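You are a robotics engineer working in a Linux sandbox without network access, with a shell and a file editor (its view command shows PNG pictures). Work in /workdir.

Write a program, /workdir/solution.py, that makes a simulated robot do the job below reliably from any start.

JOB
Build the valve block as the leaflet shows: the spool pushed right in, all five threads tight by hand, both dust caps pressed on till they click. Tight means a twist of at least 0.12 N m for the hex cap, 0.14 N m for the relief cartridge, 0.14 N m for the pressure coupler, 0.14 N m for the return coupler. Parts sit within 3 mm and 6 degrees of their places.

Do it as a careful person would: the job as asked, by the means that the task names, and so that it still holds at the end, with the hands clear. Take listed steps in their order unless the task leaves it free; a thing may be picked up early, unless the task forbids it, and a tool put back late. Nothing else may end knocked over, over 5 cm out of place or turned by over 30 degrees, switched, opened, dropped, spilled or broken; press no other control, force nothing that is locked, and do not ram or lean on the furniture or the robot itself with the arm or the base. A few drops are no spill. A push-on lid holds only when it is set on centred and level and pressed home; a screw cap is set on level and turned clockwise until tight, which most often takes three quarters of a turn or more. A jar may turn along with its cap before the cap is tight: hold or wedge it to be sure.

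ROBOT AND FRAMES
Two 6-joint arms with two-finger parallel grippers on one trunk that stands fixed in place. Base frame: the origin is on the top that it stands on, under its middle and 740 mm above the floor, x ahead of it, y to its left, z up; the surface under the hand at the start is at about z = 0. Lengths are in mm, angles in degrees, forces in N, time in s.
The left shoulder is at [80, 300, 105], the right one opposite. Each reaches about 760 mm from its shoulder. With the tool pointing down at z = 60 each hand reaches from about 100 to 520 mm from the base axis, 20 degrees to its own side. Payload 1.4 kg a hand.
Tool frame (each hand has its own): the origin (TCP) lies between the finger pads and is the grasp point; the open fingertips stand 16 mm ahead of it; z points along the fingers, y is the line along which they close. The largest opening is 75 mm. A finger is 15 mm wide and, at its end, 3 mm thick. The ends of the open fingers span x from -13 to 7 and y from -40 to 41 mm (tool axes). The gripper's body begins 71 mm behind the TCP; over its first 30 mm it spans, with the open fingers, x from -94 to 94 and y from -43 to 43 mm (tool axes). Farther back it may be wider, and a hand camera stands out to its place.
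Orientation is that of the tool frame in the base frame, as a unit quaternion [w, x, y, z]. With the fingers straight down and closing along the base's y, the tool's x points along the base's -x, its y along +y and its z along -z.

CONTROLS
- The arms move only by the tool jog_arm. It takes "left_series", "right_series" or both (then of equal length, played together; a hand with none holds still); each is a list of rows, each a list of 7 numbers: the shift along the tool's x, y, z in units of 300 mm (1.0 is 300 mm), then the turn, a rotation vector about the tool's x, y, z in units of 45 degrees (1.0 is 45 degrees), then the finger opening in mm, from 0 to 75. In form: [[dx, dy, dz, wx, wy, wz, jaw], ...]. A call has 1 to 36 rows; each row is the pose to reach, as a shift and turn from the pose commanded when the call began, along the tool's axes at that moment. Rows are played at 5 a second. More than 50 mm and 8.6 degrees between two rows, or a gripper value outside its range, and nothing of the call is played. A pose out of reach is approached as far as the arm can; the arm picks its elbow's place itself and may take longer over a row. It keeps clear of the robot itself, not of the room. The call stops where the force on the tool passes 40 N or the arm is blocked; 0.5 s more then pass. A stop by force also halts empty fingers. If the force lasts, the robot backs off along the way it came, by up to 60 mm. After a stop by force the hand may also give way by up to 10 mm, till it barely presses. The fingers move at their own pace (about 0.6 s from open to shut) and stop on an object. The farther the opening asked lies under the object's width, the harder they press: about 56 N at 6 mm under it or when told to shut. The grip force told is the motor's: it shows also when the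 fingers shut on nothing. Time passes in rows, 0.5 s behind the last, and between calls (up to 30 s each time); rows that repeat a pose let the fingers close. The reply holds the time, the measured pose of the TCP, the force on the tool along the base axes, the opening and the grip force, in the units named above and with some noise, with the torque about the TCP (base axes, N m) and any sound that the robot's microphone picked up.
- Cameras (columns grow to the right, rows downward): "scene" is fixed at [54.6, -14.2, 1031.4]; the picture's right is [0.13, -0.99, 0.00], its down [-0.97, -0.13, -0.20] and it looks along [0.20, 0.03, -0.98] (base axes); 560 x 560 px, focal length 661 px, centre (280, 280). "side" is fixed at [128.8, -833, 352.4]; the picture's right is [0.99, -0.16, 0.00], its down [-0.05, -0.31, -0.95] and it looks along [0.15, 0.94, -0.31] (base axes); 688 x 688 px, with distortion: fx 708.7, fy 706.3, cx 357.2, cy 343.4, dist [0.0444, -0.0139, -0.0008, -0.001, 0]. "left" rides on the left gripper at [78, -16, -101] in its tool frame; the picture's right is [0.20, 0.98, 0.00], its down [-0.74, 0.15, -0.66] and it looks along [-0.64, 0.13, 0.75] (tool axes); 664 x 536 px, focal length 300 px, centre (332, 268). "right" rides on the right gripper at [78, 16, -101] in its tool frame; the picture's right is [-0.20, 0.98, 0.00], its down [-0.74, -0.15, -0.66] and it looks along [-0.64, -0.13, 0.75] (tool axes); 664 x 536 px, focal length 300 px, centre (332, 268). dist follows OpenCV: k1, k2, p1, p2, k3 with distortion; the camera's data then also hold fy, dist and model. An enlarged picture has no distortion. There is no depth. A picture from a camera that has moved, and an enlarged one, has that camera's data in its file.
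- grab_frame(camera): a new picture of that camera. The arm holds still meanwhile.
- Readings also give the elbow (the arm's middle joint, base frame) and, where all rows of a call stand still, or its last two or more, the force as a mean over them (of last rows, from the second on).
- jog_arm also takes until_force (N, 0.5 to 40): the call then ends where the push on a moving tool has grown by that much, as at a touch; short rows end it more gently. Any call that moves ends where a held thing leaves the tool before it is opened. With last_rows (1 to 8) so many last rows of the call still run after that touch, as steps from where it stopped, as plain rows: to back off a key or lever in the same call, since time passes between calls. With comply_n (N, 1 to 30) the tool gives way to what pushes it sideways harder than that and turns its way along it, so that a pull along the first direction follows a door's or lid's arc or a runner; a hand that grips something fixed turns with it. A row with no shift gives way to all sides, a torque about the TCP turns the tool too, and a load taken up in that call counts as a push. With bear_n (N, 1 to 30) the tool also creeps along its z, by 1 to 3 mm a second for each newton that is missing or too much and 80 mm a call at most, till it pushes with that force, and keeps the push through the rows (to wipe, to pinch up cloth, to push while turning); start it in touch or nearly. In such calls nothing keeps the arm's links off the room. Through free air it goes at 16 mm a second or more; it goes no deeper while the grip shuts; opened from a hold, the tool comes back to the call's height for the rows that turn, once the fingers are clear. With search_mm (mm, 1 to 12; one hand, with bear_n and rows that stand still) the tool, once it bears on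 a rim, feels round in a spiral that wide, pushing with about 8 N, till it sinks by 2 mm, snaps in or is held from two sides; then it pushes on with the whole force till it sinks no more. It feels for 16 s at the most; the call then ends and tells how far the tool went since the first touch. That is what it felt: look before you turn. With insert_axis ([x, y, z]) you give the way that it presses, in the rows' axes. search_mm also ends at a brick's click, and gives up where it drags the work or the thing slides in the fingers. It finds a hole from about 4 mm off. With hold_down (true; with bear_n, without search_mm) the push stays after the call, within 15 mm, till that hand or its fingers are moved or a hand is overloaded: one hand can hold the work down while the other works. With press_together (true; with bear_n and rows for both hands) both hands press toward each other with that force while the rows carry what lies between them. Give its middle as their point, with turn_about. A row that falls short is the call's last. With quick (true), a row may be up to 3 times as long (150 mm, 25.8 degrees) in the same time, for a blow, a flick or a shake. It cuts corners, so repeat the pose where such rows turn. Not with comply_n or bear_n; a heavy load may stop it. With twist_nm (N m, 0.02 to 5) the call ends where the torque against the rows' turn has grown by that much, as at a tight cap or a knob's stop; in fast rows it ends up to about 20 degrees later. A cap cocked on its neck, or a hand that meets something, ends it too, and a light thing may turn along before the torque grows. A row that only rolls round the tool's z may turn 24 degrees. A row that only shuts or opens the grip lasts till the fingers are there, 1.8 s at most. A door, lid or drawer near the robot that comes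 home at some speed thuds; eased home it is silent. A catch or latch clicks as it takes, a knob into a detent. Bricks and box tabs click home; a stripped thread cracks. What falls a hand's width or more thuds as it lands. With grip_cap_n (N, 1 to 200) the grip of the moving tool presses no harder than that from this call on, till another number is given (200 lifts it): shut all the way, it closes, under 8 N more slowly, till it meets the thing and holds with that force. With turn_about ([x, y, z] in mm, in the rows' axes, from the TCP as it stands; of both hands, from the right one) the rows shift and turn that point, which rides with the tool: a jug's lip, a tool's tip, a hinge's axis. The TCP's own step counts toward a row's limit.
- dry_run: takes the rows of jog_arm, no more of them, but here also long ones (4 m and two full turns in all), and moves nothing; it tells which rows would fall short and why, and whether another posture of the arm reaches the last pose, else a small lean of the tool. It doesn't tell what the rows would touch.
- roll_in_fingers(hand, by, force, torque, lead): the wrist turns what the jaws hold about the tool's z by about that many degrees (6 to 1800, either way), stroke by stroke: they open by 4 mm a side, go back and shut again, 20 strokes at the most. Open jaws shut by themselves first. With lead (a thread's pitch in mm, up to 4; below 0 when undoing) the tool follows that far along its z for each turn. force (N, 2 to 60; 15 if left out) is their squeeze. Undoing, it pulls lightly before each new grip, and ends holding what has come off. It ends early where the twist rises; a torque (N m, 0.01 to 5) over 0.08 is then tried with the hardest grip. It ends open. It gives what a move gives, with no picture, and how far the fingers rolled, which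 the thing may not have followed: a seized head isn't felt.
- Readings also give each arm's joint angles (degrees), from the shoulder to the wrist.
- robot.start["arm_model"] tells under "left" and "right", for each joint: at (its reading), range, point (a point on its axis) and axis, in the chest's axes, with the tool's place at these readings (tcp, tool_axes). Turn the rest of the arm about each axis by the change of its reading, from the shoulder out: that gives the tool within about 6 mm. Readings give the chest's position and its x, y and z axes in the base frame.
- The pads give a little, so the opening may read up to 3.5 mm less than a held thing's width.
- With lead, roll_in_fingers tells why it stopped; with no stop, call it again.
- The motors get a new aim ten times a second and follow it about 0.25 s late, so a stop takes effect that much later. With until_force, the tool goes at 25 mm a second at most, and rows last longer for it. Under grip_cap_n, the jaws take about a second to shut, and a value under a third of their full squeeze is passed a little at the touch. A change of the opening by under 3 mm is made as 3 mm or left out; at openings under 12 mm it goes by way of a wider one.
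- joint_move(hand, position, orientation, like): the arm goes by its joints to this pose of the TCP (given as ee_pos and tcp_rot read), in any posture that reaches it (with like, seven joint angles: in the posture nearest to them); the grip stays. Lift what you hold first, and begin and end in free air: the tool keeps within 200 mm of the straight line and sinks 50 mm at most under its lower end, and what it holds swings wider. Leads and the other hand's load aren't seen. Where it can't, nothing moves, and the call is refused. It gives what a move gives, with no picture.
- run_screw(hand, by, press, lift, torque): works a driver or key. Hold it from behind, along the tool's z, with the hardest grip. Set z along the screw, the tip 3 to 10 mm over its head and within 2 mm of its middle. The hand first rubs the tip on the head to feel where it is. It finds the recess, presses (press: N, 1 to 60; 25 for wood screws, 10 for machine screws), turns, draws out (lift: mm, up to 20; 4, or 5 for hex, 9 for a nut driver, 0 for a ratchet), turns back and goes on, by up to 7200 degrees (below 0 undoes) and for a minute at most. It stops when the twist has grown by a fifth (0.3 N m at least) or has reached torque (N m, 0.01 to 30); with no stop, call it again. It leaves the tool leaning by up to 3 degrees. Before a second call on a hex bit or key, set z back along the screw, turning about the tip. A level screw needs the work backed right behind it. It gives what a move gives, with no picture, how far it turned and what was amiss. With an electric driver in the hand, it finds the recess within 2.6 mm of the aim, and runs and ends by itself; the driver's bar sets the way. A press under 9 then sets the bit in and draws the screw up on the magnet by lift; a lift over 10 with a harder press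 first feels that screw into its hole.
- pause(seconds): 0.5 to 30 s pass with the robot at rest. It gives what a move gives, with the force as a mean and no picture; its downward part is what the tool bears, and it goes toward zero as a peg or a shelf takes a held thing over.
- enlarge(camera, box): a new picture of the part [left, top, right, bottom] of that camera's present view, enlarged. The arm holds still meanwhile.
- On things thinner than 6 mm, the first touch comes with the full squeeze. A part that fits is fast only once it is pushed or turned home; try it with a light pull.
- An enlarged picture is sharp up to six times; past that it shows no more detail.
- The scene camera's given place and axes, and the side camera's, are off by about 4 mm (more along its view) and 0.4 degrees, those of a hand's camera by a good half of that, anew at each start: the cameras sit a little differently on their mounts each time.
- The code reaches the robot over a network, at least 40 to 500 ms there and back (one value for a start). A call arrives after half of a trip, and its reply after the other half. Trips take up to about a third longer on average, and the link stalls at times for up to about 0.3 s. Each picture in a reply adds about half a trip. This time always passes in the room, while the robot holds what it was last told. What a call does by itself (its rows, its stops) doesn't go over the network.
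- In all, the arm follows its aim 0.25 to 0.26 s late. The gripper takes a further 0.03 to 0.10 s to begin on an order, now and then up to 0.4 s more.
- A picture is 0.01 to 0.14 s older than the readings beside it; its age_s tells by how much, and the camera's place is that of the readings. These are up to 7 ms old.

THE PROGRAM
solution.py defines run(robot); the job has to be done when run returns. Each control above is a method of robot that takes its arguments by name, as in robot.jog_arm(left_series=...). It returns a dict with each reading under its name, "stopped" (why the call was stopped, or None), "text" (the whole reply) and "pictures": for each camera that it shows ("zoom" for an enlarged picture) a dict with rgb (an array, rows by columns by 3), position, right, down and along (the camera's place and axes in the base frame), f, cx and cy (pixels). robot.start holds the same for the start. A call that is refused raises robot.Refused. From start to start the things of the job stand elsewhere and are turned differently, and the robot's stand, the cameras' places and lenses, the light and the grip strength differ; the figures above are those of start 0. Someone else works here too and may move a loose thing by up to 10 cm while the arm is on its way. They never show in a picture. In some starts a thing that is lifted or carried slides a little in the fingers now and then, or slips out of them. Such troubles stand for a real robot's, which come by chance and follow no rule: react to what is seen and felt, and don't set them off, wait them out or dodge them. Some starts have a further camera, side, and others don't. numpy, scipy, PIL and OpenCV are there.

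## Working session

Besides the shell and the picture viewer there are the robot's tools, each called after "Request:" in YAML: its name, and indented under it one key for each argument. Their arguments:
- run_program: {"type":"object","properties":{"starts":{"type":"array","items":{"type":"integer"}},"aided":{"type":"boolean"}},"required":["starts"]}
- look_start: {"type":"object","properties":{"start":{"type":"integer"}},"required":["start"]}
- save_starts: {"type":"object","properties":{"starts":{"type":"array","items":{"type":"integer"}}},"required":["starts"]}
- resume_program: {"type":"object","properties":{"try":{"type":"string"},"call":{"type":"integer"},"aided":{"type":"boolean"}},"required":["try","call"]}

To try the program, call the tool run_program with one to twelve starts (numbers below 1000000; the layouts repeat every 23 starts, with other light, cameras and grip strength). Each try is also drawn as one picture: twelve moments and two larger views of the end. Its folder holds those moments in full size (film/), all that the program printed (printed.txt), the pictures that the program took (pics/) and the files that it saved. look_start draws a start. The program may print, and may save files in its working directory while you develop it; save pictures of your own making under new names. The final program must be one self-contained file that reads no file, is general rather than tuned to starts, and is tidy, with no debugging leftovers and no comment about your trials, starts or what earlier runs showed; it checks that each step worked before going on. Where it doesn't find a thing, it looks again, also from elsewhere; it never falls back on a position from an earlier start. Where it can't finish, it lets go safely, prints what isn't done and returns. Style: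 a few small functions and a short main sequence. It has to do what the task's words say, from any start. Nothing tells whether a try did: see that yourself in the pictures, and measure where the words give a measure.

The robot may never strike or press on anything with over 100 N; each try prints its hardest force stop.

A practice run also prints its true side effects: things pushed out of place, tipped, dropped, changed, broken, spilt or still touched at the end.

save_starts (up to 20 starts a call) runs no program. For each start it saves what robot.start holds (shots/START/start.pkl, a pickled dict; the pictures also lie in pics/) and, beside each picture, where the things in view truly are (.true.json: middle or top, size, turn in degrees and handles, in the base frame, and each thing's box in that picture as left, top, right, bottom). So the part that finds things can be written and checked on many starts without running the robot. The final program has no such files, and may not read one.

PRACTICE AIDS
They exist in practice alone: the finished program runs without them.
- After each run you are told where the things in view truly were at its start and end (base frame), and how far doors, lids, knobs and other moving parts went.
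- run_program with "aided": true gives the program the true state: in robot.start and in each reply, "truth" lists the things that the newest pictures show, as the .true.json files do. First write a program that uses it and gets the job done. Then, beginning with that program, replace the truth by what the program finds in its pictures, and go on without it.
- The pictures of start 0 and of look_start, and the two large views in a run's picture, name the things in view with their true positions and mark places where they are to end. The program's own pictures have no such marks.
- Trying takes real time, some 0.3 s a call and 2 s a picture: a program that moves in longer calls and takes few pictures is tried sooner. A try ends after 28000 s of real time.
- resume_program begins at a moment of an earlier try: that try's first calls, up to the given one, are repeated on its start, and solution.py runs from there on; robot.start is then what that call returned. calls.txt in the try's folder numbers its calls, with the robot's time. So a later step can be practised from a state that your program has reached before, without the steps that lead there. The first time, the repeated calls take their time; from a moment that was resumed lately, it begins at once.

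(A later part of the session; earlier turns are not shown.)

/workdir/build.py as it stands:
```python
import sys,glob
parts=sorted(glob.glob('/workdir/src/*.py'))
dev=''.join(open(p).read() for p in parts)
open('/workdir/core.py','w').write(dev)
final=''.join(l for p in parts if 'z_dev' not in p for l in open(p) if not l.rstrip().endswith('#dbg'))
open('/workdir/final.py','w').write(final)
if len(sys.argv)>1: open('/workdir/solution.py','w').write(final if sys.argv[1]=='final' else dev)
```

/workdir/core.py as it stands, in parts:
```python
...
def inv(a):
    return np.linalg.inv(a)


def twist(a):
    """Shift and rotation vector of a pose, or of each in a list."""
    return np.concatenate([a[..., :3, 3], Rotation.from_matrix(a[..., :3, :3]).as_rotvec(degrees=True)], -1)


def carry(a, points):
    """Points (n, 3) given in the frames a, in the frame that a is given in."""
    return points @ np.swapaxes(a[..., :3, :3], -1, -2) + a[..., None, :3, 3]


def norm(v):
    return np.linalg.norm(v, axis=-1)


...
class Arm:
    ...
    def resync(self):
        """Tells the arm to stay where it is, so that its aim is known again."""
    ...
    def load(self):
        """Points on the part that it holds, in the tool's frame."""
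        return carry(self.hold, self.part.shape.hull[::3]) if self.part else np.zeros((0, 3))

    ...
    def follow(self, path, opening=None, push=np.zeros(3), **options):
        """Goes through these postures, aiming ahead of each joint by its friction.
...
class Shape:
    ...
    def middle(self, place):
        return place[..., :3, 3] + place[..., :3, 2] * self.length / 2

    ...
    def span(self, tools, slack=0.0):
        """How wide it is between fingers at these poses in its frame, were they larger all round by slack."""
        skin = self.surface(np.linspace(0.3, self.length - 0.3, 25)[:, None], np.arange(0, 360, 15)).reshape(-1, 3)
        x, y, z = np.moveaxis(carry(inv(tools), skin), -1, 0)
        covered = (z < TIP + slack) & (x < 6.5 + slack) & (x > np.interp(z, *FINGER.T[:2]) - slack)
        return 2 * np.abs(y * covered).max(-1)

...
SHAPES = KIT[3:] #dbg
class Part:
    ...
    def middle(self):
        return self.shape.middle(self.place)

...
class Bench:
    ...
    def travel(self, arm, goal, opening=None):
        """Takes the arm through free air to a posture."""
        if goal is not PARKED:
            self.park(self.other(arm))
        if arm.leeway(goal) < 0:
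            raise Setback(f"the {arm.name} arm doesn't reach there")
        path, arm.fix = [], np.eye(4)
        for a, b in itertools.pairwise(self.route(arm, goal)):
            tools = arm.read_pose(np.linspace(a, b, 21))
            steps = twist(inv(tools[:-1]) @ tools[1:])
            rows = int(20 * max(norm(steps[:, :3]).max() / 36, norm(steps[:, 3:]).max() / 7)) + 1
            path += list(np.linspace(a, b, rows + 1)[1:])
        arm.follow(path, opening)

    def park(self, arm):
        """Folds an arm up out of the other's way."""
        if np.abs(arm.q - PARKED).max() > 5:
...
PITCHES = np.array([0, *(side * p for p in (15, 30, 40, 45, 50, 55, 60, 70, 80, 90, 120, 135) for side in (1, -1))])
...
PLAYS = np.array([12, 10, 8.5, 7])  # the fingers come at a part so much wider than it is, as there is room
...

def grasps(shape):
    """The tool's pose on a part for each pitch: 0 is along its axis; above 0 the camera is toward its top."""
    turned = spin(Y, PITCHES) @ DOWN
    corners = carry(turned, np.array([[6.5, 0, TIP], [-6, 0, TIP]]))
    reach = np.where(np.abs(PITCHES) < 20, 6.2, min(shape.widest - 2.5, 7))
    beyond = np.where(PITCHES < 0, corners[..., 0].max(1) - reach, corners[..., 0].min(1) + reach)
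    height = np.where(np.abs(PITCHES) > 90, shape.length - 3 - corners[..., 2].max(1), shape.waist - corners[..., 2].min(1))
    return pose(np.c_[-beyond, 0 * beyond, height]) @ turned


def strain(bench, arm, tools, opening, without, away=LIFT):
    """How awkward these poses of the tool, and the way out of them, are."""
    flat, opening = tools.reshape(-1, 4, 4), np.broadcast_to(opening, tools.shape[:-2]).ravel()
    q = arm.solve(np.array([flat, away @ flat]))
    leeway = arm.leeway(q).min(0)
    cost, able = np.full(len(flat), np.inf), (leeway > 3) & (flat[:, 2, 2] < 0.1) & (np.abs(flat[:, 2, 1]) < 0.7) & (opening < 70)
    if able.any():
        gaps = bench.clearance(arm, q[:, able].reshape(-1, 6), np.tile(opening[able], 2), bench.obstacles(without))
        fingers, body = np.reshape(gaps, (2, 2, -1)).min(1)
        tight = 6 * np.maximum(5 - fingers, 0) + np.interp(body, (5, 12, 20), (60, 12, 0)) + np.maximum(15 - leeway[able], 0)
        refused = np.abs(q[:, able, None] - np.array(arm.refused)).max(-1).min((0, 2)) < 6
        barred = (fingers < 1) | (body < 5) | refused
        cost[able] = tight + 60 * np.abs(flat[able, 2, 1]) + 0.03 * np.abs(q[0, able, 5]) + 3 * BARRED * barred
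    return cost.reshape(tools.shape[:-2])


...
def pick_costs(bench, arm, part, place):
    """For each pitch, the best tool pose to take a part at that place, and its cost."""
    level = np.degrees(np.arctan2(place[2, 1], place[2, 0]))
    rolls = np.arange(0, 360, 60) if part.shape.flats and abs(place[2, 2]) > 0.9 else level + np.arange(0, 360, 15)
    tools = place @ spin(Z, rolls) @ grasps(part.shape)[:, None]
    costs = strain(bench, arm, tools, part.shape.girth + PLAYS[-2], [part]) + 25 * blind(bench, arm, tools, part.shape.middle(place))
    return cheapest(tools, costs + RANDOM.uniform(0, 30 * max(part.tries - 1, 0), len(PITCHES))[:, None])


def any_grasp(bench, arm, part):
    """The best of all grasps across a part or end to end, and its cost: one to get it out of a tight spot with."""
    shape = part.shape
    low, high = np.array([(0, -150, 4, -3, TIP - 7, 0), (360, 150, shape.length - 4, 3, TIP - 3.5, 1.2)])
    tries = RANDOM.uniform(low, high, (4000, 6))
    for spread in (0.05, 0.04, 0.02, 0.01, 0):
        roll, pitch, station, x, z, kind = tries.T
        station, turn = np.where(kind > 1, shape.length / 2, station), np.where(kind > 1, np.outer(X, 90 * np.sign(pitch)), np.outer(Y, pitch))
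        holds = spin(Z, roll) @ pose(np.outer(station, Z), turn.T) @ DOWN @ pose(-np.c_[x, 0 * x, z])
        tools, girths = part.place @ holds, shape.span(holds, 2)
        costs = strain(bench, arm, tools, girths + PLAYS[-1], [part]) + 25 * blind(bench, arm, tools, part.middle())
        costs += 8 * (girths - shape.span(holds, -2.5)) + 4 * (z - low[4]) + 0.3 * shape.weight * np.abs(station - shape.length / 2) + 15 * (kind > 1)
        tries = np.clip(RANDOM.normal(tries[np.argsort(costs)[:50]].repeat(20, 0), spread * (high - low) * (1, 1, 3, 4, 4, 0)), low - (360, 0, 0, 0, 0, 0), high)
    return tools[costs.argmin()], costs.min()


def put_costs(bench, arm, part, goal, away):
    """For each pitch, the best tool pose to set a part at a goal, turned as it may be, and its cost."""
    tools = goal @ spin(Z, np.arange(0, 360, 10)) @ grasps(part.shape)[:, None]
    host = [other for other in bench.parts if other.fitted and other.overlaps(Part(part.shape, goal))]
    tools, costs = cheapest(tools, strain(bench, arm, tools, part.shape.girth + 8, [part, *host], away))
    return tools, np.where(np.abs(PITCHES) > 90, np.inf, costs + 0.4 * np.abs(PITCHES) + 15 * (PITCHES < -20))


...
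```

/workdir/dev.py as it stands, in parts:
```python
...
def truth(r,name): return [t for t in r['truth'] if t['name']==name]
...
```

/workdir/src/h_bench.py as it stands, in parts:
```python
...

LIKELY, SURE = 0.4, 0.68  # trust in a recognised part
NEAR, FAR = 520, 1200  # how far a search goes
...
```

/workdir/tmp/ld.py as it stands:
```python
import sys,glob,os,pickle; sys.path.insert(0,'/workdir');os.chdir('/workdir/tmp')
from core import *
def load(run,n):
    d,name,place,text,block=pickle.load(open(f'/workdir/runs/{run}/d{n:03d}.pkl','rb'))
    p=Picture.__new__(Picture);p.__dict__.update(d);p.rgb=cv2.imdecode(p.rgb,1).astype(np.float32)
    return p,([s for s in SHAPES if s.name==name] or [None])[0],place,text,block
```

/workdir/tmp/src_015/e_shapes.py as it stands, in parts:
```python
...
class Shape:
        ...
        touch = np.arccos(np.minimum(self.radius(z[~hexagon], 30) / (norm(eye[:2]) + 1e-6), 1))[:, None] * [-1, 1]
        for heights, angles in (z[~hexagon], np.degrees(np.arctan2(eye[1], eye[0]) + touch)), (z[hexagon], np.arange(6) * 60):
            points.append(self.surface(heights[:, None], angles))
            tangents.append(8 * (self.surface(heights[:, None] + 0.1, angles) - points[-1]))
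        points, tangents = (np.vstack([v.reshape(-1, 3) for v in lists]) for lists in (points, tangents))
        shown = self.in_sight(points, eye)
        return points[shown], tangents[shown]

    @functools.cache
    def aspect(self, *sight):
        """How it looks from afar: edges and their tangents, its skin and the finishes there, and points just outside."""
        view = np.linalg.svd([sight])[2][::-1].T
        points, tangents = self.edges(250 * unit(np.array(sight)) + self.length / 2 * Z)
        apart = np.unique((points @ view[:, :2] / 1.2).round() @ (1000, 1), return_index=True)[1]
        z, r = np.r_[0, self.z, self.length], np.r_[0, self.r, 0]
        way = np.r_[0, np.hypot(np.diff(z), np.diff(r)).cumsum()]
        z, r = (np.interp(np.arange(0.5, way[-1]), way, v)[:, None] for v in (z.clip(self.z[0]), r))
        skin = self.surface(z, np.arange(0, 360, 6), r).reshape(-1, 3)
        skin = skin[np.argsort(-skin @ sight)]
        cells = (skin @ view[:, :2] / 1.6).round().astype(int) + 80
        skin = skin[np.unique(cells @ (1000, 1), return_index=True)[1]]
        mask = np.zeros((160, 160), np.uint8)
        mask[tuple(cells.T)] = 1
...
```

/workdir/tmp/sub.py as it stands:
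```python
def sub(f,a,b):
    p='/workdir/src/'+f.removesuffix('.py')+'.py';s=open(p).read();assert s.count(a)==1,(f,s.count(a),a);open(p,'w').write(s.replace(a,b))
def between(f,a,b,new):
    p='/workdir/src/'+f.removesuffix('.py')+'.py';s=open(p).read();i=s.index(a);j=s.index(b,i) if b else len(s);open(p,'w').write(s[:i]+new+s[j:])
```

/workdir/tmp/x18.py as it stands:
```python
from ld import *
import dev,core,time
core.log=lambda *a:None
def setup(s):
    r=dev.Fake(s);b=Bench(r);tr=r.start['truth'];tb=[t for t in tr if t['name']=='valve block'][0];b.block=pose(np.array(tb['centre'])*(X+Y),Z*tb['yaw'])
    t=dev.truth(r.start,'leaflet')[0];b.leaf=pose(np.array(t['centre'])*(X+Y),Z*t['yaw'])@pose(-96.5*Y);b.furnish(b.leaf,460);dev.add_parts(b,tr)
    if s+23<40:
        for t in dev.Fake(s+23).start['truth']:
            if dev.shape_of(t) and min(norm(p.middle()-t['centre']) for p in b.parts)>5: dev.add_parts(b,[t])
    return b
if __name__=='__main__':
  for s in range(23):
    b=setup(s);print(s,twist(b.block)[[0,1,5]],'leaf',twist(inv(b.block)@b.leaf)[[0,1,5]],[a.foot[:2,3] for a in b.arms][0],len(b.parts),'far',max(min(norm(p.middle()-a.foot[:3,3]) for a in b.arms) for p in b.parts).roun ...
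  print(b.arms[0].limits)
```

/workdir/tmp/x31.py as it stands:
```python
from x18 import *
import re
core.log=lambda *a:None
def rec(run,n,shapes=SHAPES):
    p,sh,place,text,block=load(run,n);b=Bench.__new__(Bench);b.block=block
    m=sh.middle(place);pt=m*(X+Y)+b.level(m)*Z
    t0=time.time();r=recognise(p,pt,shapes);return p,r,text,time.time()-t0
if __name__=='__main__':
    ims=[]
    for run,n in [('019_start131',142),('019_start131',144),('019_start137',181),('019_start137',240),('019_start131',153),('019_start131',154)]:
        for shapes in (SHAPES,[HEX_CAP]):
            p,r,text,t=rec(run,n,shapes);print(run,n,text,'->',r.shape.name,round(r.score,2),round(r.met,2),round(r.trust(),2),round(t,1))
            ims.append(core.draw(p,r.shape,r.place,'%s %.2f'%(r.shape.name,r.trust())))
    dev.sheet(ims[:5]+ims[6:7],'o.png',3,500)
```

View /workdir/tmp/o.png

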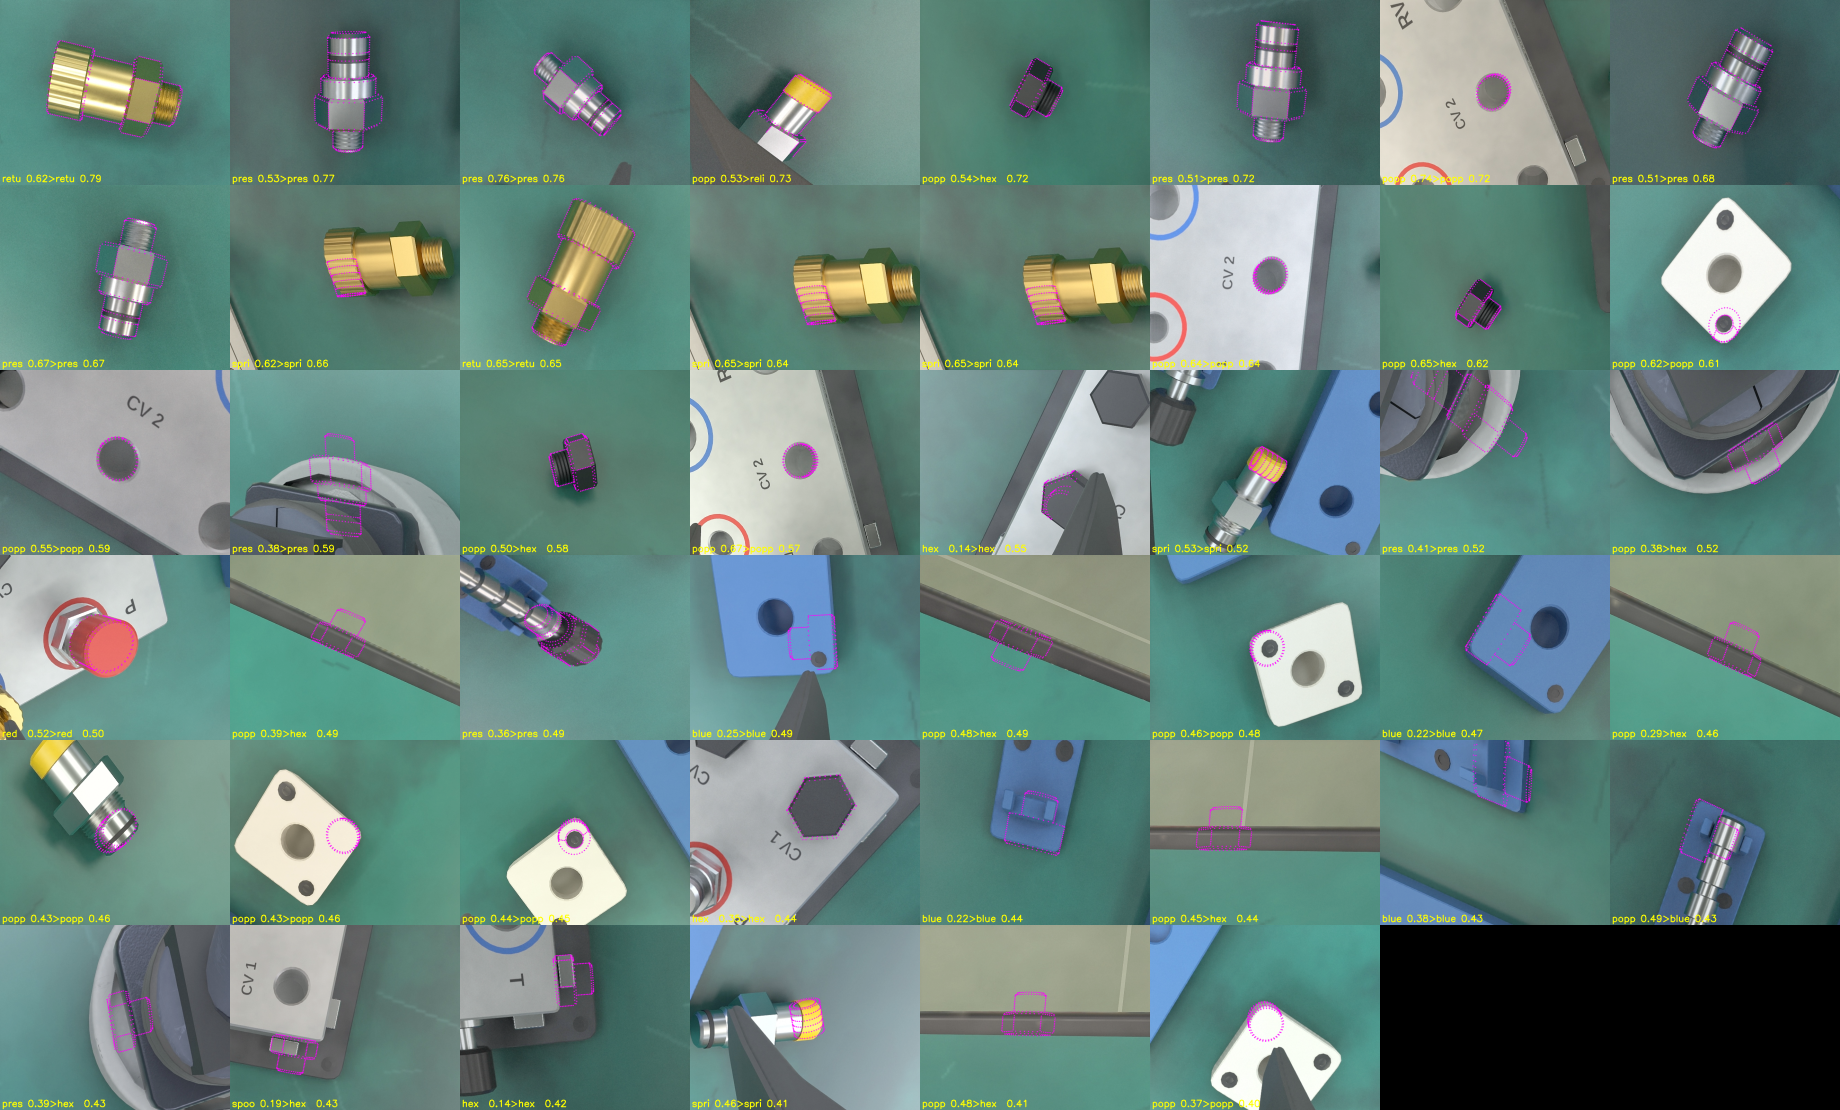

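```bash
cd /workdir/tmp; python3 - <<'E'
from x31 import *
out=pickle.load(open('x32.pkl','rb'))
L=sorted([o for o in out if .4<o[5]<.8],key=lambda o:-o[5])
for i in range(0,len(L),8): print(' | '.join('%s %.2f %.2f'%(o[4][:4],o[5],o[6]) for o in L[i:i+8]))
for s in SHAPES: print(s.name,np.round(np.quantile([o[6] for o in out if o[5]>.8 and o[4]==s.name],[0,.2,.5,1]),2).tolist(),np.round(np.quantile([o[5] for o in out if o[5]>.8 and o[4]==s.name],[0,.2,.5,1]),2).tolist())
E
```

```text
retu 0.79 0.83 | pres 0.77 0.31 | pres 0.76 0.36 | reli 0.73 0.31 | hex  0.72 0.53 | pres 0.72 0.35 | popp 0.72 0.17 | pres 0.68 0.26
pres 0.67 0.34 | spri 0.66 0.29 | retu 0.65 0.79 | spri 0.64 0.29 | spri 0.64 0.29 | popp 0.64 0.13 | hex  0.62 0.43 | popp 0.61 0.16
popp 0.59 0.13 | pres 0.59 0.28 | hex  0.58 0.44 | popp 0.57 0.14 | hex  0.55 0.26 | spri 0.52 0.32 | pres 0.52 0.27 | hex  0.52 0.26
red  0.50 0.38 | hex  0.49 0.31 | pres 0.49 0.35 | blue 0.49 0.24 | hex  0.49 0.32 | popp 0.48 0.18 | blue 0.47 0.22 | hex  0.46 0.28
popp 0.46 0.19 | popp 0.46 0.15 | popp 0.45 0.16 | hex  0.44 0.17 | blue 0.44 0.25 | hex  0.44 0.29 | blue 0.43 0.21 | blue 0.43 0.23
hex  0.43 0.23 | hex  0.43 0.25 | hex  0.42 0.24 | spri 0.41 0.24 | hex  0.41 0.26 | popp 0.40 0.19
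poppet [0.23, 0.32, 0.36, 0.47] [0.89, 0.96, 1.05, 1.46]
spring [0.27, 0.39, 0.45, 0.75] [1.0, 1.22, 1.32, 1.75]
hex cap [0.51, 0.68, 0.73, 0.8] [0.81, 1.04, 1.24, 1.4]
relief cartridge [0.43, 0.58, 0.69, 0.73] [0.9, 0.99, 1.11, 1.25]
spool [0.49, 0.65, 0.7, 0.86] [0.82, 0.9, 1.02, 1.33]
pressure coupler [0.28, 0.36, 0.42, 0.52] [0.8, 0.83, 0.91, 1.24]
return coupler [0.73, 0.85, 0.88, 1.0] [0.8, 0.81, 0.87, 1.01]
red dust cap [0.81, 0.84, 0.86, 0.9] [1.24, 1.31, 1.4, 1.57]
blue dust cap [0.6, 0.63, 0.68, 0.76] [0.84, 1.05, 1.19, 1.51]
```

```bash
cd /workdir/tmp; sed -i 's/LIKELY, SURE = 0.4, 0.68/LIKELY, SURE = 0.45, 0.68/' ../src/h_bench.py; for s in 129 134; do ./L 019_start$s 130 | grep -av '!! lag\|!! short' | grep -a -B12 -A3 'setback the fingers missed\|finds no' | cut -c1-120; echo =====; done
```

```text
1960/145 == relief cartridge at RV
1967/147 rivals [('reli', 89, 0.71, 1.21), ('popp', 91, 0.27, 0.57), ('popp', 89, 0.22, 0.46)]
1967/147 #158 relief cartridge 1.21
1968/148 direct left 3067.6353876903236
1984/164 any grasp left 1558.8130260659711 94.66664295239784 13.85335037379068
1986/166 any grasp right 101.59331813929317 94.66664295239784 16.716998545771286
1986/166 move left 102 False pitch 56.0
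1986/166 play 17.740178253815547 18.0 [4.7 4.9 5.1 5.2]
2011/167 #159 pre 0.80
2012/167 pre 0.8 [3.4 -4.4 -2.5]
2027/167 settle [52.7 51.2 51.1 51. 50.7 50.6 50.6 50.6]
2030/167 grip 0.0 17.740178253815547
2030/167 !! setback the fingers missed the relief cartridge
2045/167 !! view failed right [-11.2 5.9 106.9 75.9 -13.5 35.4]
2051/168 rivals [('reli', 89, 0.73, 1.2), ('pres', 89, 0.22, 0.32), ('pres', 90, 0.2, 0.28)]
2051/168 #160 relief cartridge 1.20
=====
2439/180 #172 port 0.66
2442/180 look_in [0.66, 0.61, 0.21, 0.25, 0.17, 0.2, 0.2] [70. 0.3 0.5] [([58, 0, 38], 90)]
2442/180 == pressure coupler at P
2446/181 rivals [('pres', 90, 0.4, 0.98), ('popp', 90, 0.25, 0.46), ('popp', 90, 0.24, 0.42)]
2446/181 #173 pressure coupler 0.98
2446/182 direct left 3066.790505037611
2451/185 move left 62 False pitch 90.0
2451/185 play 21.99998759078147 16.0 [-1.6 -0.9 -0.5 -0.]
2463/186 #174 pre 0.63
2463/186 pre 0.63 [5. 2.4 -3.3]
2468/186 settle [3.5 3.3 3.4 3.3]
2470/186 grip 14.0 21.99998759078147
2470/186 !! setback the fingers missed the pressure coupler
2485/187 rivals [('pres', 90, 0.39, 0.94), ('popp', 91, 0.22, 0.42), ('popp', 89, 0.22, 0.42)]
2485/187 #175 pressure coupler 0.94
2486/188 direct left 3092.9728153433757
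--
2545/205 in hand 0.63 [0. 0. -0.1] 0.1 26.6
2559/206 rivals [('pres', 90, 0.37, 0.73), ('popp', 90, 0.16, 0.27), ('popp', 91, 0.16, 0.27)]
2559/206 #179 pressure coupler 0.73
2559/206 direct left 3205.0357144015593
2562/209 move right 50 False pitch 120.0
2562/209 play 21.999916870750106 16.0 [3.9 3.9 3.9 3.9]
2570/210 #180 pre 0.67
2570/210 pre 0.67 [0.3 -2.3 -0.2]
2577/210 settle [2.2 1.6 1.8 1.8 1.4 0.2]
2579/210 grip 21.0 21.999916870750106
2585/210 #181 hand 0.69
2585/210 in hand 0.69 [0.9 0.7 -0.5] 0.2 21.0
2590/214 !! setback the right arm finds no free way
2604/215 #182 hand 0.75
2604/215 in hand 0.75 [0.1 -0. -0.2] 0.2 21.0
2620/216 rivals [('pres', 91, 0.38, 0.7), ('popp', 90, 0.21, 0.35), ('popp', 90, 0.19, 0.3)]
=====
```

```bash
cd /workdir/tmp; ./L 019_start123 130 | grep -av '!! lag\|!! short\|settle\|block 0\.\|hand 0\.[0-9]*$' | sed -n '/== blue/,$p' | cut -c1-110 | head -120
```

```text
3399/199 == blue dust cap at T
3408/200 rivals [('blue', 1, 0.64, 1.02), ('blue', 60, 0.37, 0.42), ('blue', 60, 0.36, 0.41)]
3408/200 #202 blue dust cap 1.02
3409/200 direct left 22.01236250620945
3409/200 move left 22 True pitch 30.0
3409/200 play 25.751338533635575 25.8 [13.2 13.2 13.2 13.2]
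3412/200 #203 pre 0.52
3412/200 pre 0.52 [0.5 0.8 -0.8]
3419/200 grip 24.5 25.751338533635575
3424/200 slid? 0.34 0.37
3424/200 in hand 0.34 [-1.7 -2. 0.3] 1.5 24.5
3434/201 register 0.92 [-0.6 -0.9 0.5]
3435/201 in hand 0.57 [0.2 -1.1 0.2] 0.9 24.5
3435/201 set_in -5.5 3.9
3446/201 lower -4.0 [-2.2 3.5 2.9 0.3 -0.]
3457/201 lower -1.0 [-2.1 3. 0.3 0.3 0.]
3462/201 lower 2.0 [-2. 2.8 -0.3 0.4 -0.1]
3477/201 lower 5.0 [-0.3 1.9 -0.8 0.1 -0.7]
3480/201 feed F 0 stride 2 sway 0 [-1.4 1.7 -0.1 -0.1 -0.2] [1.9, 1.0, 3.3]
3488/201 feed F 1 stride 1.5 sway 2 [-2.7 3.9 -0.6 -0.2 -0.2] [-4.1, 2.0, -0.9]
3496/201 feed F 2 stride 1.5 sway 4 [-3.5 5.4 -0.9 -0.1 -0.2] [-5.3, 4.8, -0.9]
3505/201 feed F 3 stride 1.5 sway 5 [-4.4 6.3 -0.7 0.4 -0.] [1.0, -2.3, 4.1]
3508/201 register 0.92 [0.4 0.3 -0.3]
3510/202 slid? 0.53 0.54
3510/202 in hand 0.53 [-0.1 -0.2 0.4] 1.1 24.5
3511/202 set_in 0.5 8.5
3520/202 lower -4.0 [-3.6 2.4 3.1 0. 0.3]
3524/202 lower -1.0 [-4. 2. 0.6 0. 0.3]
3533/202 lower 2.0 [-3. 2. -0.9 0.1 0.1]
3542/202 lower 5.0 [-1. 1.1 -1.4 -0.3 -0.6]
3544/202 gauge 0.9857672886809468 [-0.1 -0. -1.]
3550/202 lower -4.0 [-3. 3.6 4.4 0.1 -0.1]
3562/202 lower -1.0 [-2.7 3. -0. 0. 0.]
3575/202 lower 2.0 [-1.4 3.4 0.2 0.2 -0.3]
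3578/202 feed F 0 stride 2 sway 0 [-1.4 3.3 0. 0.1 -0.3] [-0.7, 0.7, 0.6]
3585/202 feed F 1 stride 1.5 sway 2 [-2.2 4.6 0.1 0.3 -0.3] [-2.6, 1.1, 1.3]
3593/202 feed F 2 stride 1.5 sway 4 [-3.6 5.5 -0.6 0. -0.2] [-4.1, 1.7, 1.7]
3601/202 feed F 3 stride 1.5 sway 5 [-4.2 6.3 -0.6 0.4 -0.1] [-2.7, 1.7, 1.3]
3604/202 register 0.91 [0. -0.1 0.2]
3606/202 in hand 0.55 [-0.1 0.1 0.2] 0.4 24.5
3606/202 set_in -0.1 8.2
3618/202 lower -4.0 [-1.2 3.7 5.7 0.2 -0.3]
3624/202 lower -1.0 [-1.9 2.7 0.3 -0.1 -0.2]
3636/202 lower 2.0 [-1.2 2.8 -0.4 0. -0.4]
3646/202 lower 5.0 [-0.1 2.1 -0.7 -0.2 -0.9]
3650/202 feed F 0 stride 2 sway 0 [-1. 1.3 -0.1 -0.5 -0.6] [0.1, -0.8, 1.9]
3659/202 feed F 1 stride 1.5 sway 2 [-2.1 4.3 -0.1 0.1 -0.6] [-5.3, 3.8, 0.0]
3666/202 feed F 2 stride 1.5 sway 4 [-3.6 5.3 -0.4 0.4 -0.] [-3.5, 2.2, 1.2]
3673/202 feed F 3 stride 1.5 sway 5 [-4.8 5.9 -0.8 0.2 -0.1] [-2.9, 1.9, 1.8]
3676/202 register 0.93 [0.1 0.1 0.2]
3678/203 slid? 0.55 0.55
3678/203 in hand 0.55 [-0. 0. 0.] 0.1 24.5
3678/203 set_in -0.3 7.6
3689/203 lower -4.0 [-1.1 4.5 5.7 0.6 -0.3]
3699/203 lower -1.0 [-1.4 2.4 -0.2 0.2 -0.1]
3713/203 lower 2.0 [-0.4 1.5 -0.8 -0.1 -0.5]
3717/203 lower 5.0 [-0.2 1.7 -1.1 -0. -0.5]
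3718/203 gauge 0.7471596984384234 [-0.1 -0. -1.]
3727/203 lower -4.0 [-1.9 3.7 3.8 0.1 -0.1]
3731/203 lower -1.0 [-2.1 3.6 0.4 0.1 -0.1]
3736/203 lower 2.0 [-1.8 3.6 -0.3 0.3 -0.3]
3746/203 lower 5.0 [-0.6 3. -0.8 0. -0.7]
3749/203 feed F 0 stride 2 sway 0 [-2. 1.4 -0.3 -0.4 -0.3] [-0.3, -0.3, 2.2]
3758/203 feed F 1 stride 1.5 sway 2 [-2.8 3.7 -0.1 0.1 -0.1] [-1.7, 0.0, 0.8]
3766/203 feed F 2 stride 1.5 sway 4 [-4.2 5. -0.7 0.1 -0.1] [-4.1, 2.7, 0.6]
3774/203 feed F 3 stride 1.5 sway 5 [-4.5 5.5 -0.8 0.3 0.1] [-3.1, 0.8, 3.3]
3777/203 register 0.94 [0.2 0.4 -0.1]
3778/203 in hand 0.57 [-0.3 0.2 0.3] 0.2 24.5
3778/203 set_in 0.3 7.4
3791/203 lower -4.0 [-2.1 2.6 5.1 0.2 -0.1]
3802/203 lower -1.0 [-1.6 2.3 -0.2 -0. 0.1]
3809/204 lower 2.0 [-1.6 2.3 -0.3 0. 0.]
3823/204 lower 5.0 [0.8 1.4 -0.5 -0.3 -1.]
3828/204 feed F 0 stride 2 sway 0 [0.6 2.7 -0.5 -0.2 -0.9] [1.8, -1.3, 1.5]
3837/204 feed F 1 stride 1.5 sway 2 [-2.8 3.1 -0.7 -0.4 -0.1] [0.0, -0.1, 2.1]
3846/204 feed F 2 stride 1.5 sway 4 [-3. 4.8 -1. 0. -0.4] [-4.1, 2.4, 0.7]
3854/204 feed F 3 stride 1.5 sway 5 [-3.6 5.7 -1.3 0.2 0.] [-7.0, 3.2, 0.4]
3857/204 register 0.92 [-0.3 -0.5 -0.1]
3859/204 in hand 0.58 [0.2 -0.1 -0.4] 1.2 24.4
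3859/204 set_in -0.0 6.0
3869/204 lower -4.0 [-1.7 2.6 3.4 0.1 -0.]
3880/204 lower -1.0 [-0.3 2.7 2.9 0.3 -0.3]
3887/204 lower 2.0 [-0.3 1.9 -0.6 0.1 -0.4]
3892/204 lower 5.0 [-0.3 1.8 -1.4 0.1 -0.4]
3894/204 gauge 1.274880719388591 [-0.1 -0. -1.]
3907/204 lower -4.0 [-2.2 2.4 5.2 -0.1 0.1]
3912/204 lower -1.0 [-1.3 3.1 0.3 0.2 -0.1]
3923/204 lower 2.0 [-0.4 2. 0.2 -0.1 -0.4]
3926/204 feed F 0 stride 2 sway 0 [0.3 2.2 0.1 -0. -0.5] [1.3, -0.6, 1.3]
3933/204 feed F 1 stride 1.5 sway 2 [-2.9 2.8 0.2 -0.1 -0.4] [-1.0, 0.0, 1.7]
3942/204 feed F 2 stride 1.5 sway 4 [-3. 3.8 -0.1 -0.2 -0.2] [2.1, -1.3, 3.7]
3949/204 feed F 3 stride 1.5 sway 5 [-3.7 4.5 -0.4 -0. 0.1] [-4.7, 2.5, 1.0]
3952/204 register 0.95 [0.4 0.2 0.]
3953/204 in hand 0.62 [0. 0.1 0.1] 1.2 24.4
3953/204 set_in -0.3 5.8
3962/205 lower -4.0 [-2.5 2.9 3.1 -0.1 0.1]
3968/205 lower -1.0 [-2.8 2.6 0.8 -0.1 0.2]
3973/205 lower 2.0 [-2.8 2.6 0.7 0.1 -0.]
3977/205 feed F 0 stride 2 sway 0 [-2. 2.6 0.5 0.3 -0.2] [3.2, -2.6, 2.4]
3986/205 feed F 1 stride 1.5 sway 2 [-3.4 4.1 0.3 0.1 0.1] [0.0, 0.7, 1.4]
3996/205 feed F 2 stride 1.5 sway 4 [-4.2 5.2 0.3 0.1 0.3] [0.9, -1.3, 3.0]
4006/205 feed F 3 stride 1.5 sway 5 [-4.3 5.4 -0.2 0.4 0.2] [-1.1, 0.3, 3.0]
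4007/205 !! setback the blue dust cap at T doesn't go in
4019/205 slid? 0.5 0.53
4019/205 in hand 0.5 [-0.2 0.1 0.3] 0.6 24.4
4035/206 rivals [('blue', 61, 0.62, 1.1), ('blue', 1, 0.42, 0.62), ('blue', 59, 0.38, 0.47)]
4035/206 #220 blue dust cap 1.10
4036/206 direct left 19.26313158631394
4036/206 move left 19 True pitch 40.0
4036/206 play 25.799990147448888 25.8 [11.6 11.6 11.6 11.6]
4040/207 #221 pre 0.53
4040/207 pre 0.53 [-0. 1. -1.]
4050/207 grip 24.7 25.799990147448888
4055/207 slid? 0.48 0.63
4055/207 in hand 0.63 [-0.6 1.6 0.3] 2.3 24.7
4064/207 register 0.89 [-0.3 -0.9 0.3]
4066/207 in hand 0.59 [0.1 0.1 0.5] 2.2 24.7
4066/207 set_in -8.2 5.5
4077/207 lower -4.0 [-2.1 3.2 6.7 0.2 -0.]
4079/207 feed F 0 stride 2 sway 0 [-2.6 2.7 6. 0.1 0.1] [0.3, -0.5, 0.0]
```

```bash
cd /workdir/tmp; ./L 019_start123 130 | grep -a 'settle\|==\|!! lag\|move\|strokes\|stop:\|resync' | awk '/settle/{printf "%s ", $NF; next}{print ""; printf "%s | ", substr($0,1,100)}' | tail -42 | cut -c1-260
```

```text
1717/137 stop: stopped in row 4 (right hand): the torque grew by the amount asked; the commanded pos | 
1722/137 stop: stopped in row 4 (right hand): the torque grew by the amount asked; the commanded pos | 
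1736/138 == relief cartridge at RV | 
1745/140 move left 38 True pitch 55.0 | 1.2] 0.9] 1.] 1.] 1.2] 
1839/147 strokes right 33 0.0 180 | 0.8] 
2050/148 stop: stopped in row 25 (right hand): the torque grew by the amount asked; the commanded po | 
2082/148 !! lag [49.4 5.1 105.4 71.9 1.4 -44.] [50.2 4.4 106.2 71.3 1. -47.1] [0. 0. 0. 0. 0. 0.] | 
2100/148 stop: stopped in row 3 (right hand): the torque grew by the amount asked; the commanded pos | 
2105/148 stop: stopped in row 4 (right hand): the torque grew by the amount asked; the commanded pos | 
2108/148 stop: stopped in row 3 (right hand): the torque grew by the amount asked; the commanded pos | 
2112/148 stop: stopped in row 4 (right hand): the torque grew by the amount asked; the commanded pos | 
2115/148 stop: stopped in row 3 (right hand): the torque grew by the amount asked; the commanded pos | 
2130/150 == spool at the side bore | 
2137/152 move right 46 True pitch 60.0 | 0.8] 0.4] 0.2] 1.] 0.5] 
2250/157 == pressure coupler at P | 
2254/159 move right 49 True pitch 70.0 | 0.9] 0.6] 0.5] 2.] 
2346/165 strokes right 39 0.0 180 | 0.9] 
2568/165 stop: stopped in row 25 (right hand): the torque grew by the amount asked; the commanded po | 
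2589/165 stop: stopped in row 14 (right hand): the torque grew by the amount asked; the commanded po | 
2593/165 stop: stopped in row 3 (right hand): the torque grew by the amount asked; the commanded pos | 
2613/165 !! lag [51.6 24.9 80.3 77. 1.4 -54.4] [52.3 24.4 81.2 76.5 1.1 -57.3] [0. 0. 0. 0. 0. 0.] | 
2626/165 stop: stopped in row 3 (right hand): the torque grew by the amount asked; the commanded pos | 
2632/165 stop: stopped in row 4 (right hand): the torque grew by the amount asked; the commanded pos | 
2639/165 stop: stopped in row 7 (right hand): the torque grew by the amount asked; the commanded pos | 
2643/165 stop: stopped in row 3 (right hand): the torque grew by the amount asked; the commanded pos | 
2646/165 stop: stopped in row 3 (right hand): the torque grew by the amount asked; the commanded pos | 
2661/167 == return coupler at T | 
2683/183 move right 105 False pitch 90.0 | [0.4] 
2728/187 move right 42 True pitch 70.0 | 0.5] [0.7] 0.4] 0.6] 
2806/191 strokes right 36 0.0 180 | [0.3] 
3056/192 stop: stopped in row 25 (right hand): the torque grew by the amount asked; the commanded po | 
3069/193 stop: stopped in row 3 (right hand): the torque grew by the amount asked; the commanded pos | 
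3084/193 stop: stopped in row 15 (right hand): the torque grew by the amount asked; the commanded po | 
3089/193 stop: stopped in row 4 (right hand): the torque grew by the amount asked; the commanded pos | 
3095/193 stop: stopped in row 5 (right hand): the torque grew by the amount asked; the commanded pos | 
3110/194 == red dust cap at P | 
3118/195 move left 10 True pitch 15.0 | 4.] 3.2] 2.5] 3.] 4.4] 3.9] 3.2] 2.6] 2.7] 3.3] 2.9] 1.9] 3.1] 2.5] 
3375/198 stop: None ['heard: snap'] | 
3399/199 == blue dust cap at T | 
3409/200 move left 22 True pitch 30.0 | 3.7] 3.7] 3.8] 3.5] 2.6] 4.3] 4.5] 3.6] 2.1] 4.7] 4.3] 3.9] 3.5] 3.3] 3.1] 2.7] 4.7] 2.8] 1.7] 2.3] 4.2] 4.1] 4.1] 3.5] 3.5] 2.9] 2.9] 2.4] 3.1] 2.2] 2.] 2.3] 3.5] 3.3] 2.3] 3.9] 3.8] 3.9] 
4036/206 move left 19 True pitch 40.0 | 2.1] 3.9] 3.2] 2.5] 1.5] 4.5] 4.4] 4.] 4.] 3.6] 3.1] 2.6] 1.5] 3.6] 2.9] 2.1] 2.1] 
4346/209 stop: None ['heard: snap'] | 
```

```bash
cd /workdir/tmp; cat > e4.py <<'E'
from sub import *
sub('h_bench','''        arm.follow(path, opening)

    def park''','''        arm.follow(path, opening)
        arm.resync()

    def park''')
sub('i_plan','''def grasps(shape):''','''@functools.cache
def grasps(shape):''')
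sub('i_plan','''    costs = strain(bench, arm, tools, part.shape.girth + PLAYS[-2], [part]) + 25 * blind''','''    costs = strain(bench, arm, tools, girths(part.shape) + PLAYS[-2], [part]) + 25 * blind''')
sub('i_plan','strain(bench, arm, tools, part.shape.girth + 8, [part, *host], away)','strain(bench, arm, tools, girths(part.shape) + 8, [part, *host], away)')
sub('i_plan','''def strain(''','''@functools.cache
def girths(shape):
    """How wide a part is between the fingers at each pitch."""
    return shape.span(grasps(shape))[:, None]


def strain(''')
sub('i_plan','tools, girths = part.place @ holds','tools, spans = part.place @ holds')
sub('i_plan','strain(bench, arm, tools, girths + PLAYS[-1]','strain(bench, arm, tools, spans + PLAYS[-1]')
sub('i_plan','8 * (girths - shape.span','8 * (spans - shape.span')
E
python3 e4.py; cd ..; python3 build.py; cd tmp; python3 - <<'E'
from x18 import *
print(PITCHES)
for s in SHAPES: print(s.name,girths(s).ravel().round())
b=setup(15);print(twist(b.block),twist(b.leaf))
for p in b.parts: print(p.shape.name,p.middle(),carry(inv(b.block),p.middle()[None])[0],[round(float(norm(p.middle()-a.foot[:3,3]))) for a in b.arms],p.truth['yaw'],p.truth['tilt'])
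print(b.arms[0].limits)
E
```

```text
[   0   15  -15   30  -30   40  -40   45  -45   50  -50   55  -55   60  -60   70  -70   80  -80   90  -90  120 -120  135 -135]
poppet [15. 15. 15. 15. 15. 15. 15. 15. 15. 15. 15. 15. 15. 15. 15. 15. 15. 15. 15. 15. 15. 15. 15. 15. 15.]
spring [14. 14. 14. 14. 14. 14. 14. 14. 14. 14. 14. 14. 14. 14. 14. 14. 14. 14. 14. 14. 14. 14. 14. 14. 14.]
hex cap [22. 22. 22. 22. 22. 22. 22. 22. 22. 22. 22. 22. 22. 22. 22. 22. 22. 22. 22. 22. 22. 22. 22. 22. 22.]
relief cartridge [19. 19. 19. 19. 19. 19. 19. 19. 19. 19. 19. 19. 19. 19. 19. 19. 19. 19. 19. 26. 19. 26. 19. 26. 25.]
spool [24. 24. 24. 24. 24. 24. 24. 24. 24. 24. 24. 24. 24. 24. 24. 24. 24. 24. 24. 24. 24. 24. 24. 24. 24.]
pressure coupler [16. 16. 16. 16. 16. 16. 16. 16. 16. 16. 16. 16. 16. 16. 16. 16. 16. 21. 16. 22. 16. 24. 22. 24. 24.]
return coupler [29. 29. 29. 29. 29. 29. 29. 29. 29. 29. 29. 29. 29. 29. 29. 29. 29. 29. 29. 29. 29. 29. 29. 29. 29.]
red dust cap [24. 24. 24. 24. 24. 24. 24. 24. 24. 24. 24. 24. 24. 24. 24. 24. 24. 24. 24. 24. 24. 24. 24. 24. 24.]
blue dust cap [26. 26. 26. 26. 26. 26. 26. 26. 26. 26. 26. 26. 26. 26. 26. 26. 26. 26. 26. 26. 26. 26. 26. 26. 26.]
[520.  25.   0.   0.   0.   0.] [495.91 245.03   0.     0.     0.    -6.  ]
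poppet [177. -35.   9.] [-343.  -60.    9.] [355, 290] -6.0 0
spring [590. -81.   8.] [  70. -106.    8.] [653, 574] -85.0 0
poppet [402.   7.   9.] [-118.  -18.    9.] [450, 460] 176.0 0
spring [334. 143.   8.] [-186.  118.    8.] [316, 521] 14.0 0
spool [768. -25.  23.] [248. -50.  23.] [779, 760] -90.0 90
hex cap [277. 163.  10.] [-243.  138.   10.] [257, 511] -33.0 0
hex cap [372. 186.  10.] [-148.  161.   10.] [332, 578] -140.0 0
relief cartridge [ 531. -142.   13.] [  11. -167.   13.] [646, 497] -62.0 90
pressure coupler [ 758. -194.   12.] [ 238. -219.   12.] [855, 706] 6.0 90
return coupler [489. 143.  14.] [-31. 118.  14.] [457, 617] 44.0 88
red dust cap [ 321. -137.    9.] [-199. -162.    9.] [509, 308] -59.0 0
blue dust cap [136.  43.  11.] [-384.   18.   11.] [268, 351] 72.0 0
[[-173.  -88.    2.  -88.  -88. -118.]
 [ 148.  118.  175.   88.   88.  118.]]
```

View /workdir/shots/15/pics/000_scene.png

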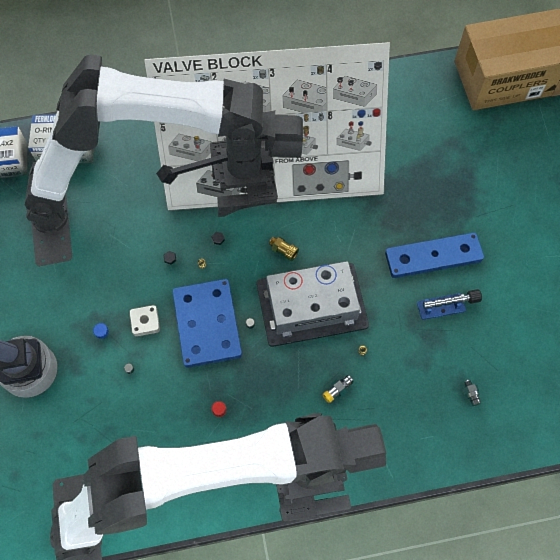

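```bash
cd /workdir; for d in runs/016* runs/017* runs/018* runs/019*; do echo $d $(tail -1 $d/log.txt | cut -c1-30) $(tail -1 $d/calls.txt | cut -c1-50); done; awk '{print $0}' runs/019_start124/calls.txt | head -5
```

```text
runs/016_start0 6 10.7 s jog_arm
runs/017_start115 3806/193 end 987 2192.1 s jog_arm
runs/017_start116 4250/189 end 1171 2276.5 s jog_arm
runs/017_start117 10060/1648 end 2912 6524.4 s jog_arm
runs/017_start118 4513/311 end 1216 2614.1 s jog_arm
runs/017_start119 3801/173 end 947 2137.2 s jog_arm
runs/017_start120 3629/164 end 933 2097.1 s jog_arm
runs/017_start121 1805/295 end 571 1142.1 s jog_arm
runs/017_start122 3182/176 end 895 1815.8 s jog_arm
runs/018_start117 1/1 true block [275. 80. 0. 133 133.3 s jog_arm
runs/018_start119 1/0 true block [225. 80. 0. 133 161.6 s jog_arm
runs/018_start120 1/0 true block [275. -70. 0. 134 167.7 s jog_arm
runs/019_start123 4368/210 end 1517 2515.5 s jog_arm
runs/019_start124 3464/164 end 1032 2081.2 s jog_arm
runs/019_start125 3802/200 end 1150 2280.8 s jog_arm
runs/019_start127 5390/610 end 1742 3905.8 s pause
runs/019_start128 6187/1001 end 1830 4020.7 s jog_arm
runs/019_start129 3807/239 end 1128 2316.2 s jog_arm
runs/019_start131 2675/377 end 859 1670.7 s pause
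runs/019_start132 5320/309 end 2038 3203.3 s jog_arm
runs/019_start133 4137/244 end 1305 2501.1 s jog_arm
runs/019_start134 3902/258 end 1160 2371.9 s jog_arm
runs/019_start136 7500/862 guess blue dust ca 2718 5308.0 s enlarge
runs/019_start137 3950/426 end 1108 2652.2 s jog_arm
1 1.4 s joint_move
2 2.2 s joint_move
3 4.5 s jog_arm
4 6.9 s jog_arm
5 7.1 s grab_frame
tail: cannot open 'runs/016_start0/log.txt' for reading: No such file or directory
```

```bash
cd /workdir && python3 build.py dev && wc -l src/*.py solution.py && ls
```

```text
    97 src/a_geometry.py
    14 src/a_things.py
    70 src/b_picture.py
    87 src/c_kinematics.py
   225 src/d_arm.py
   144 src/e_shapes.py
   107 src/f_block.py
   151 src/g_parts.py
   256 src/h_bench.py
   156 src/i_plan.py
   360 src/j_job.py
    42 src/z_dev.py
  1709 solution.py
  3418 total
__pycache__
blockfit.py
build.py
core.py
dev.py
exp.py
exp2.py
final.py
lib.py
pics
runs
shots
solution.py
src
src_bak_0400
src_old
start0
tmp
```

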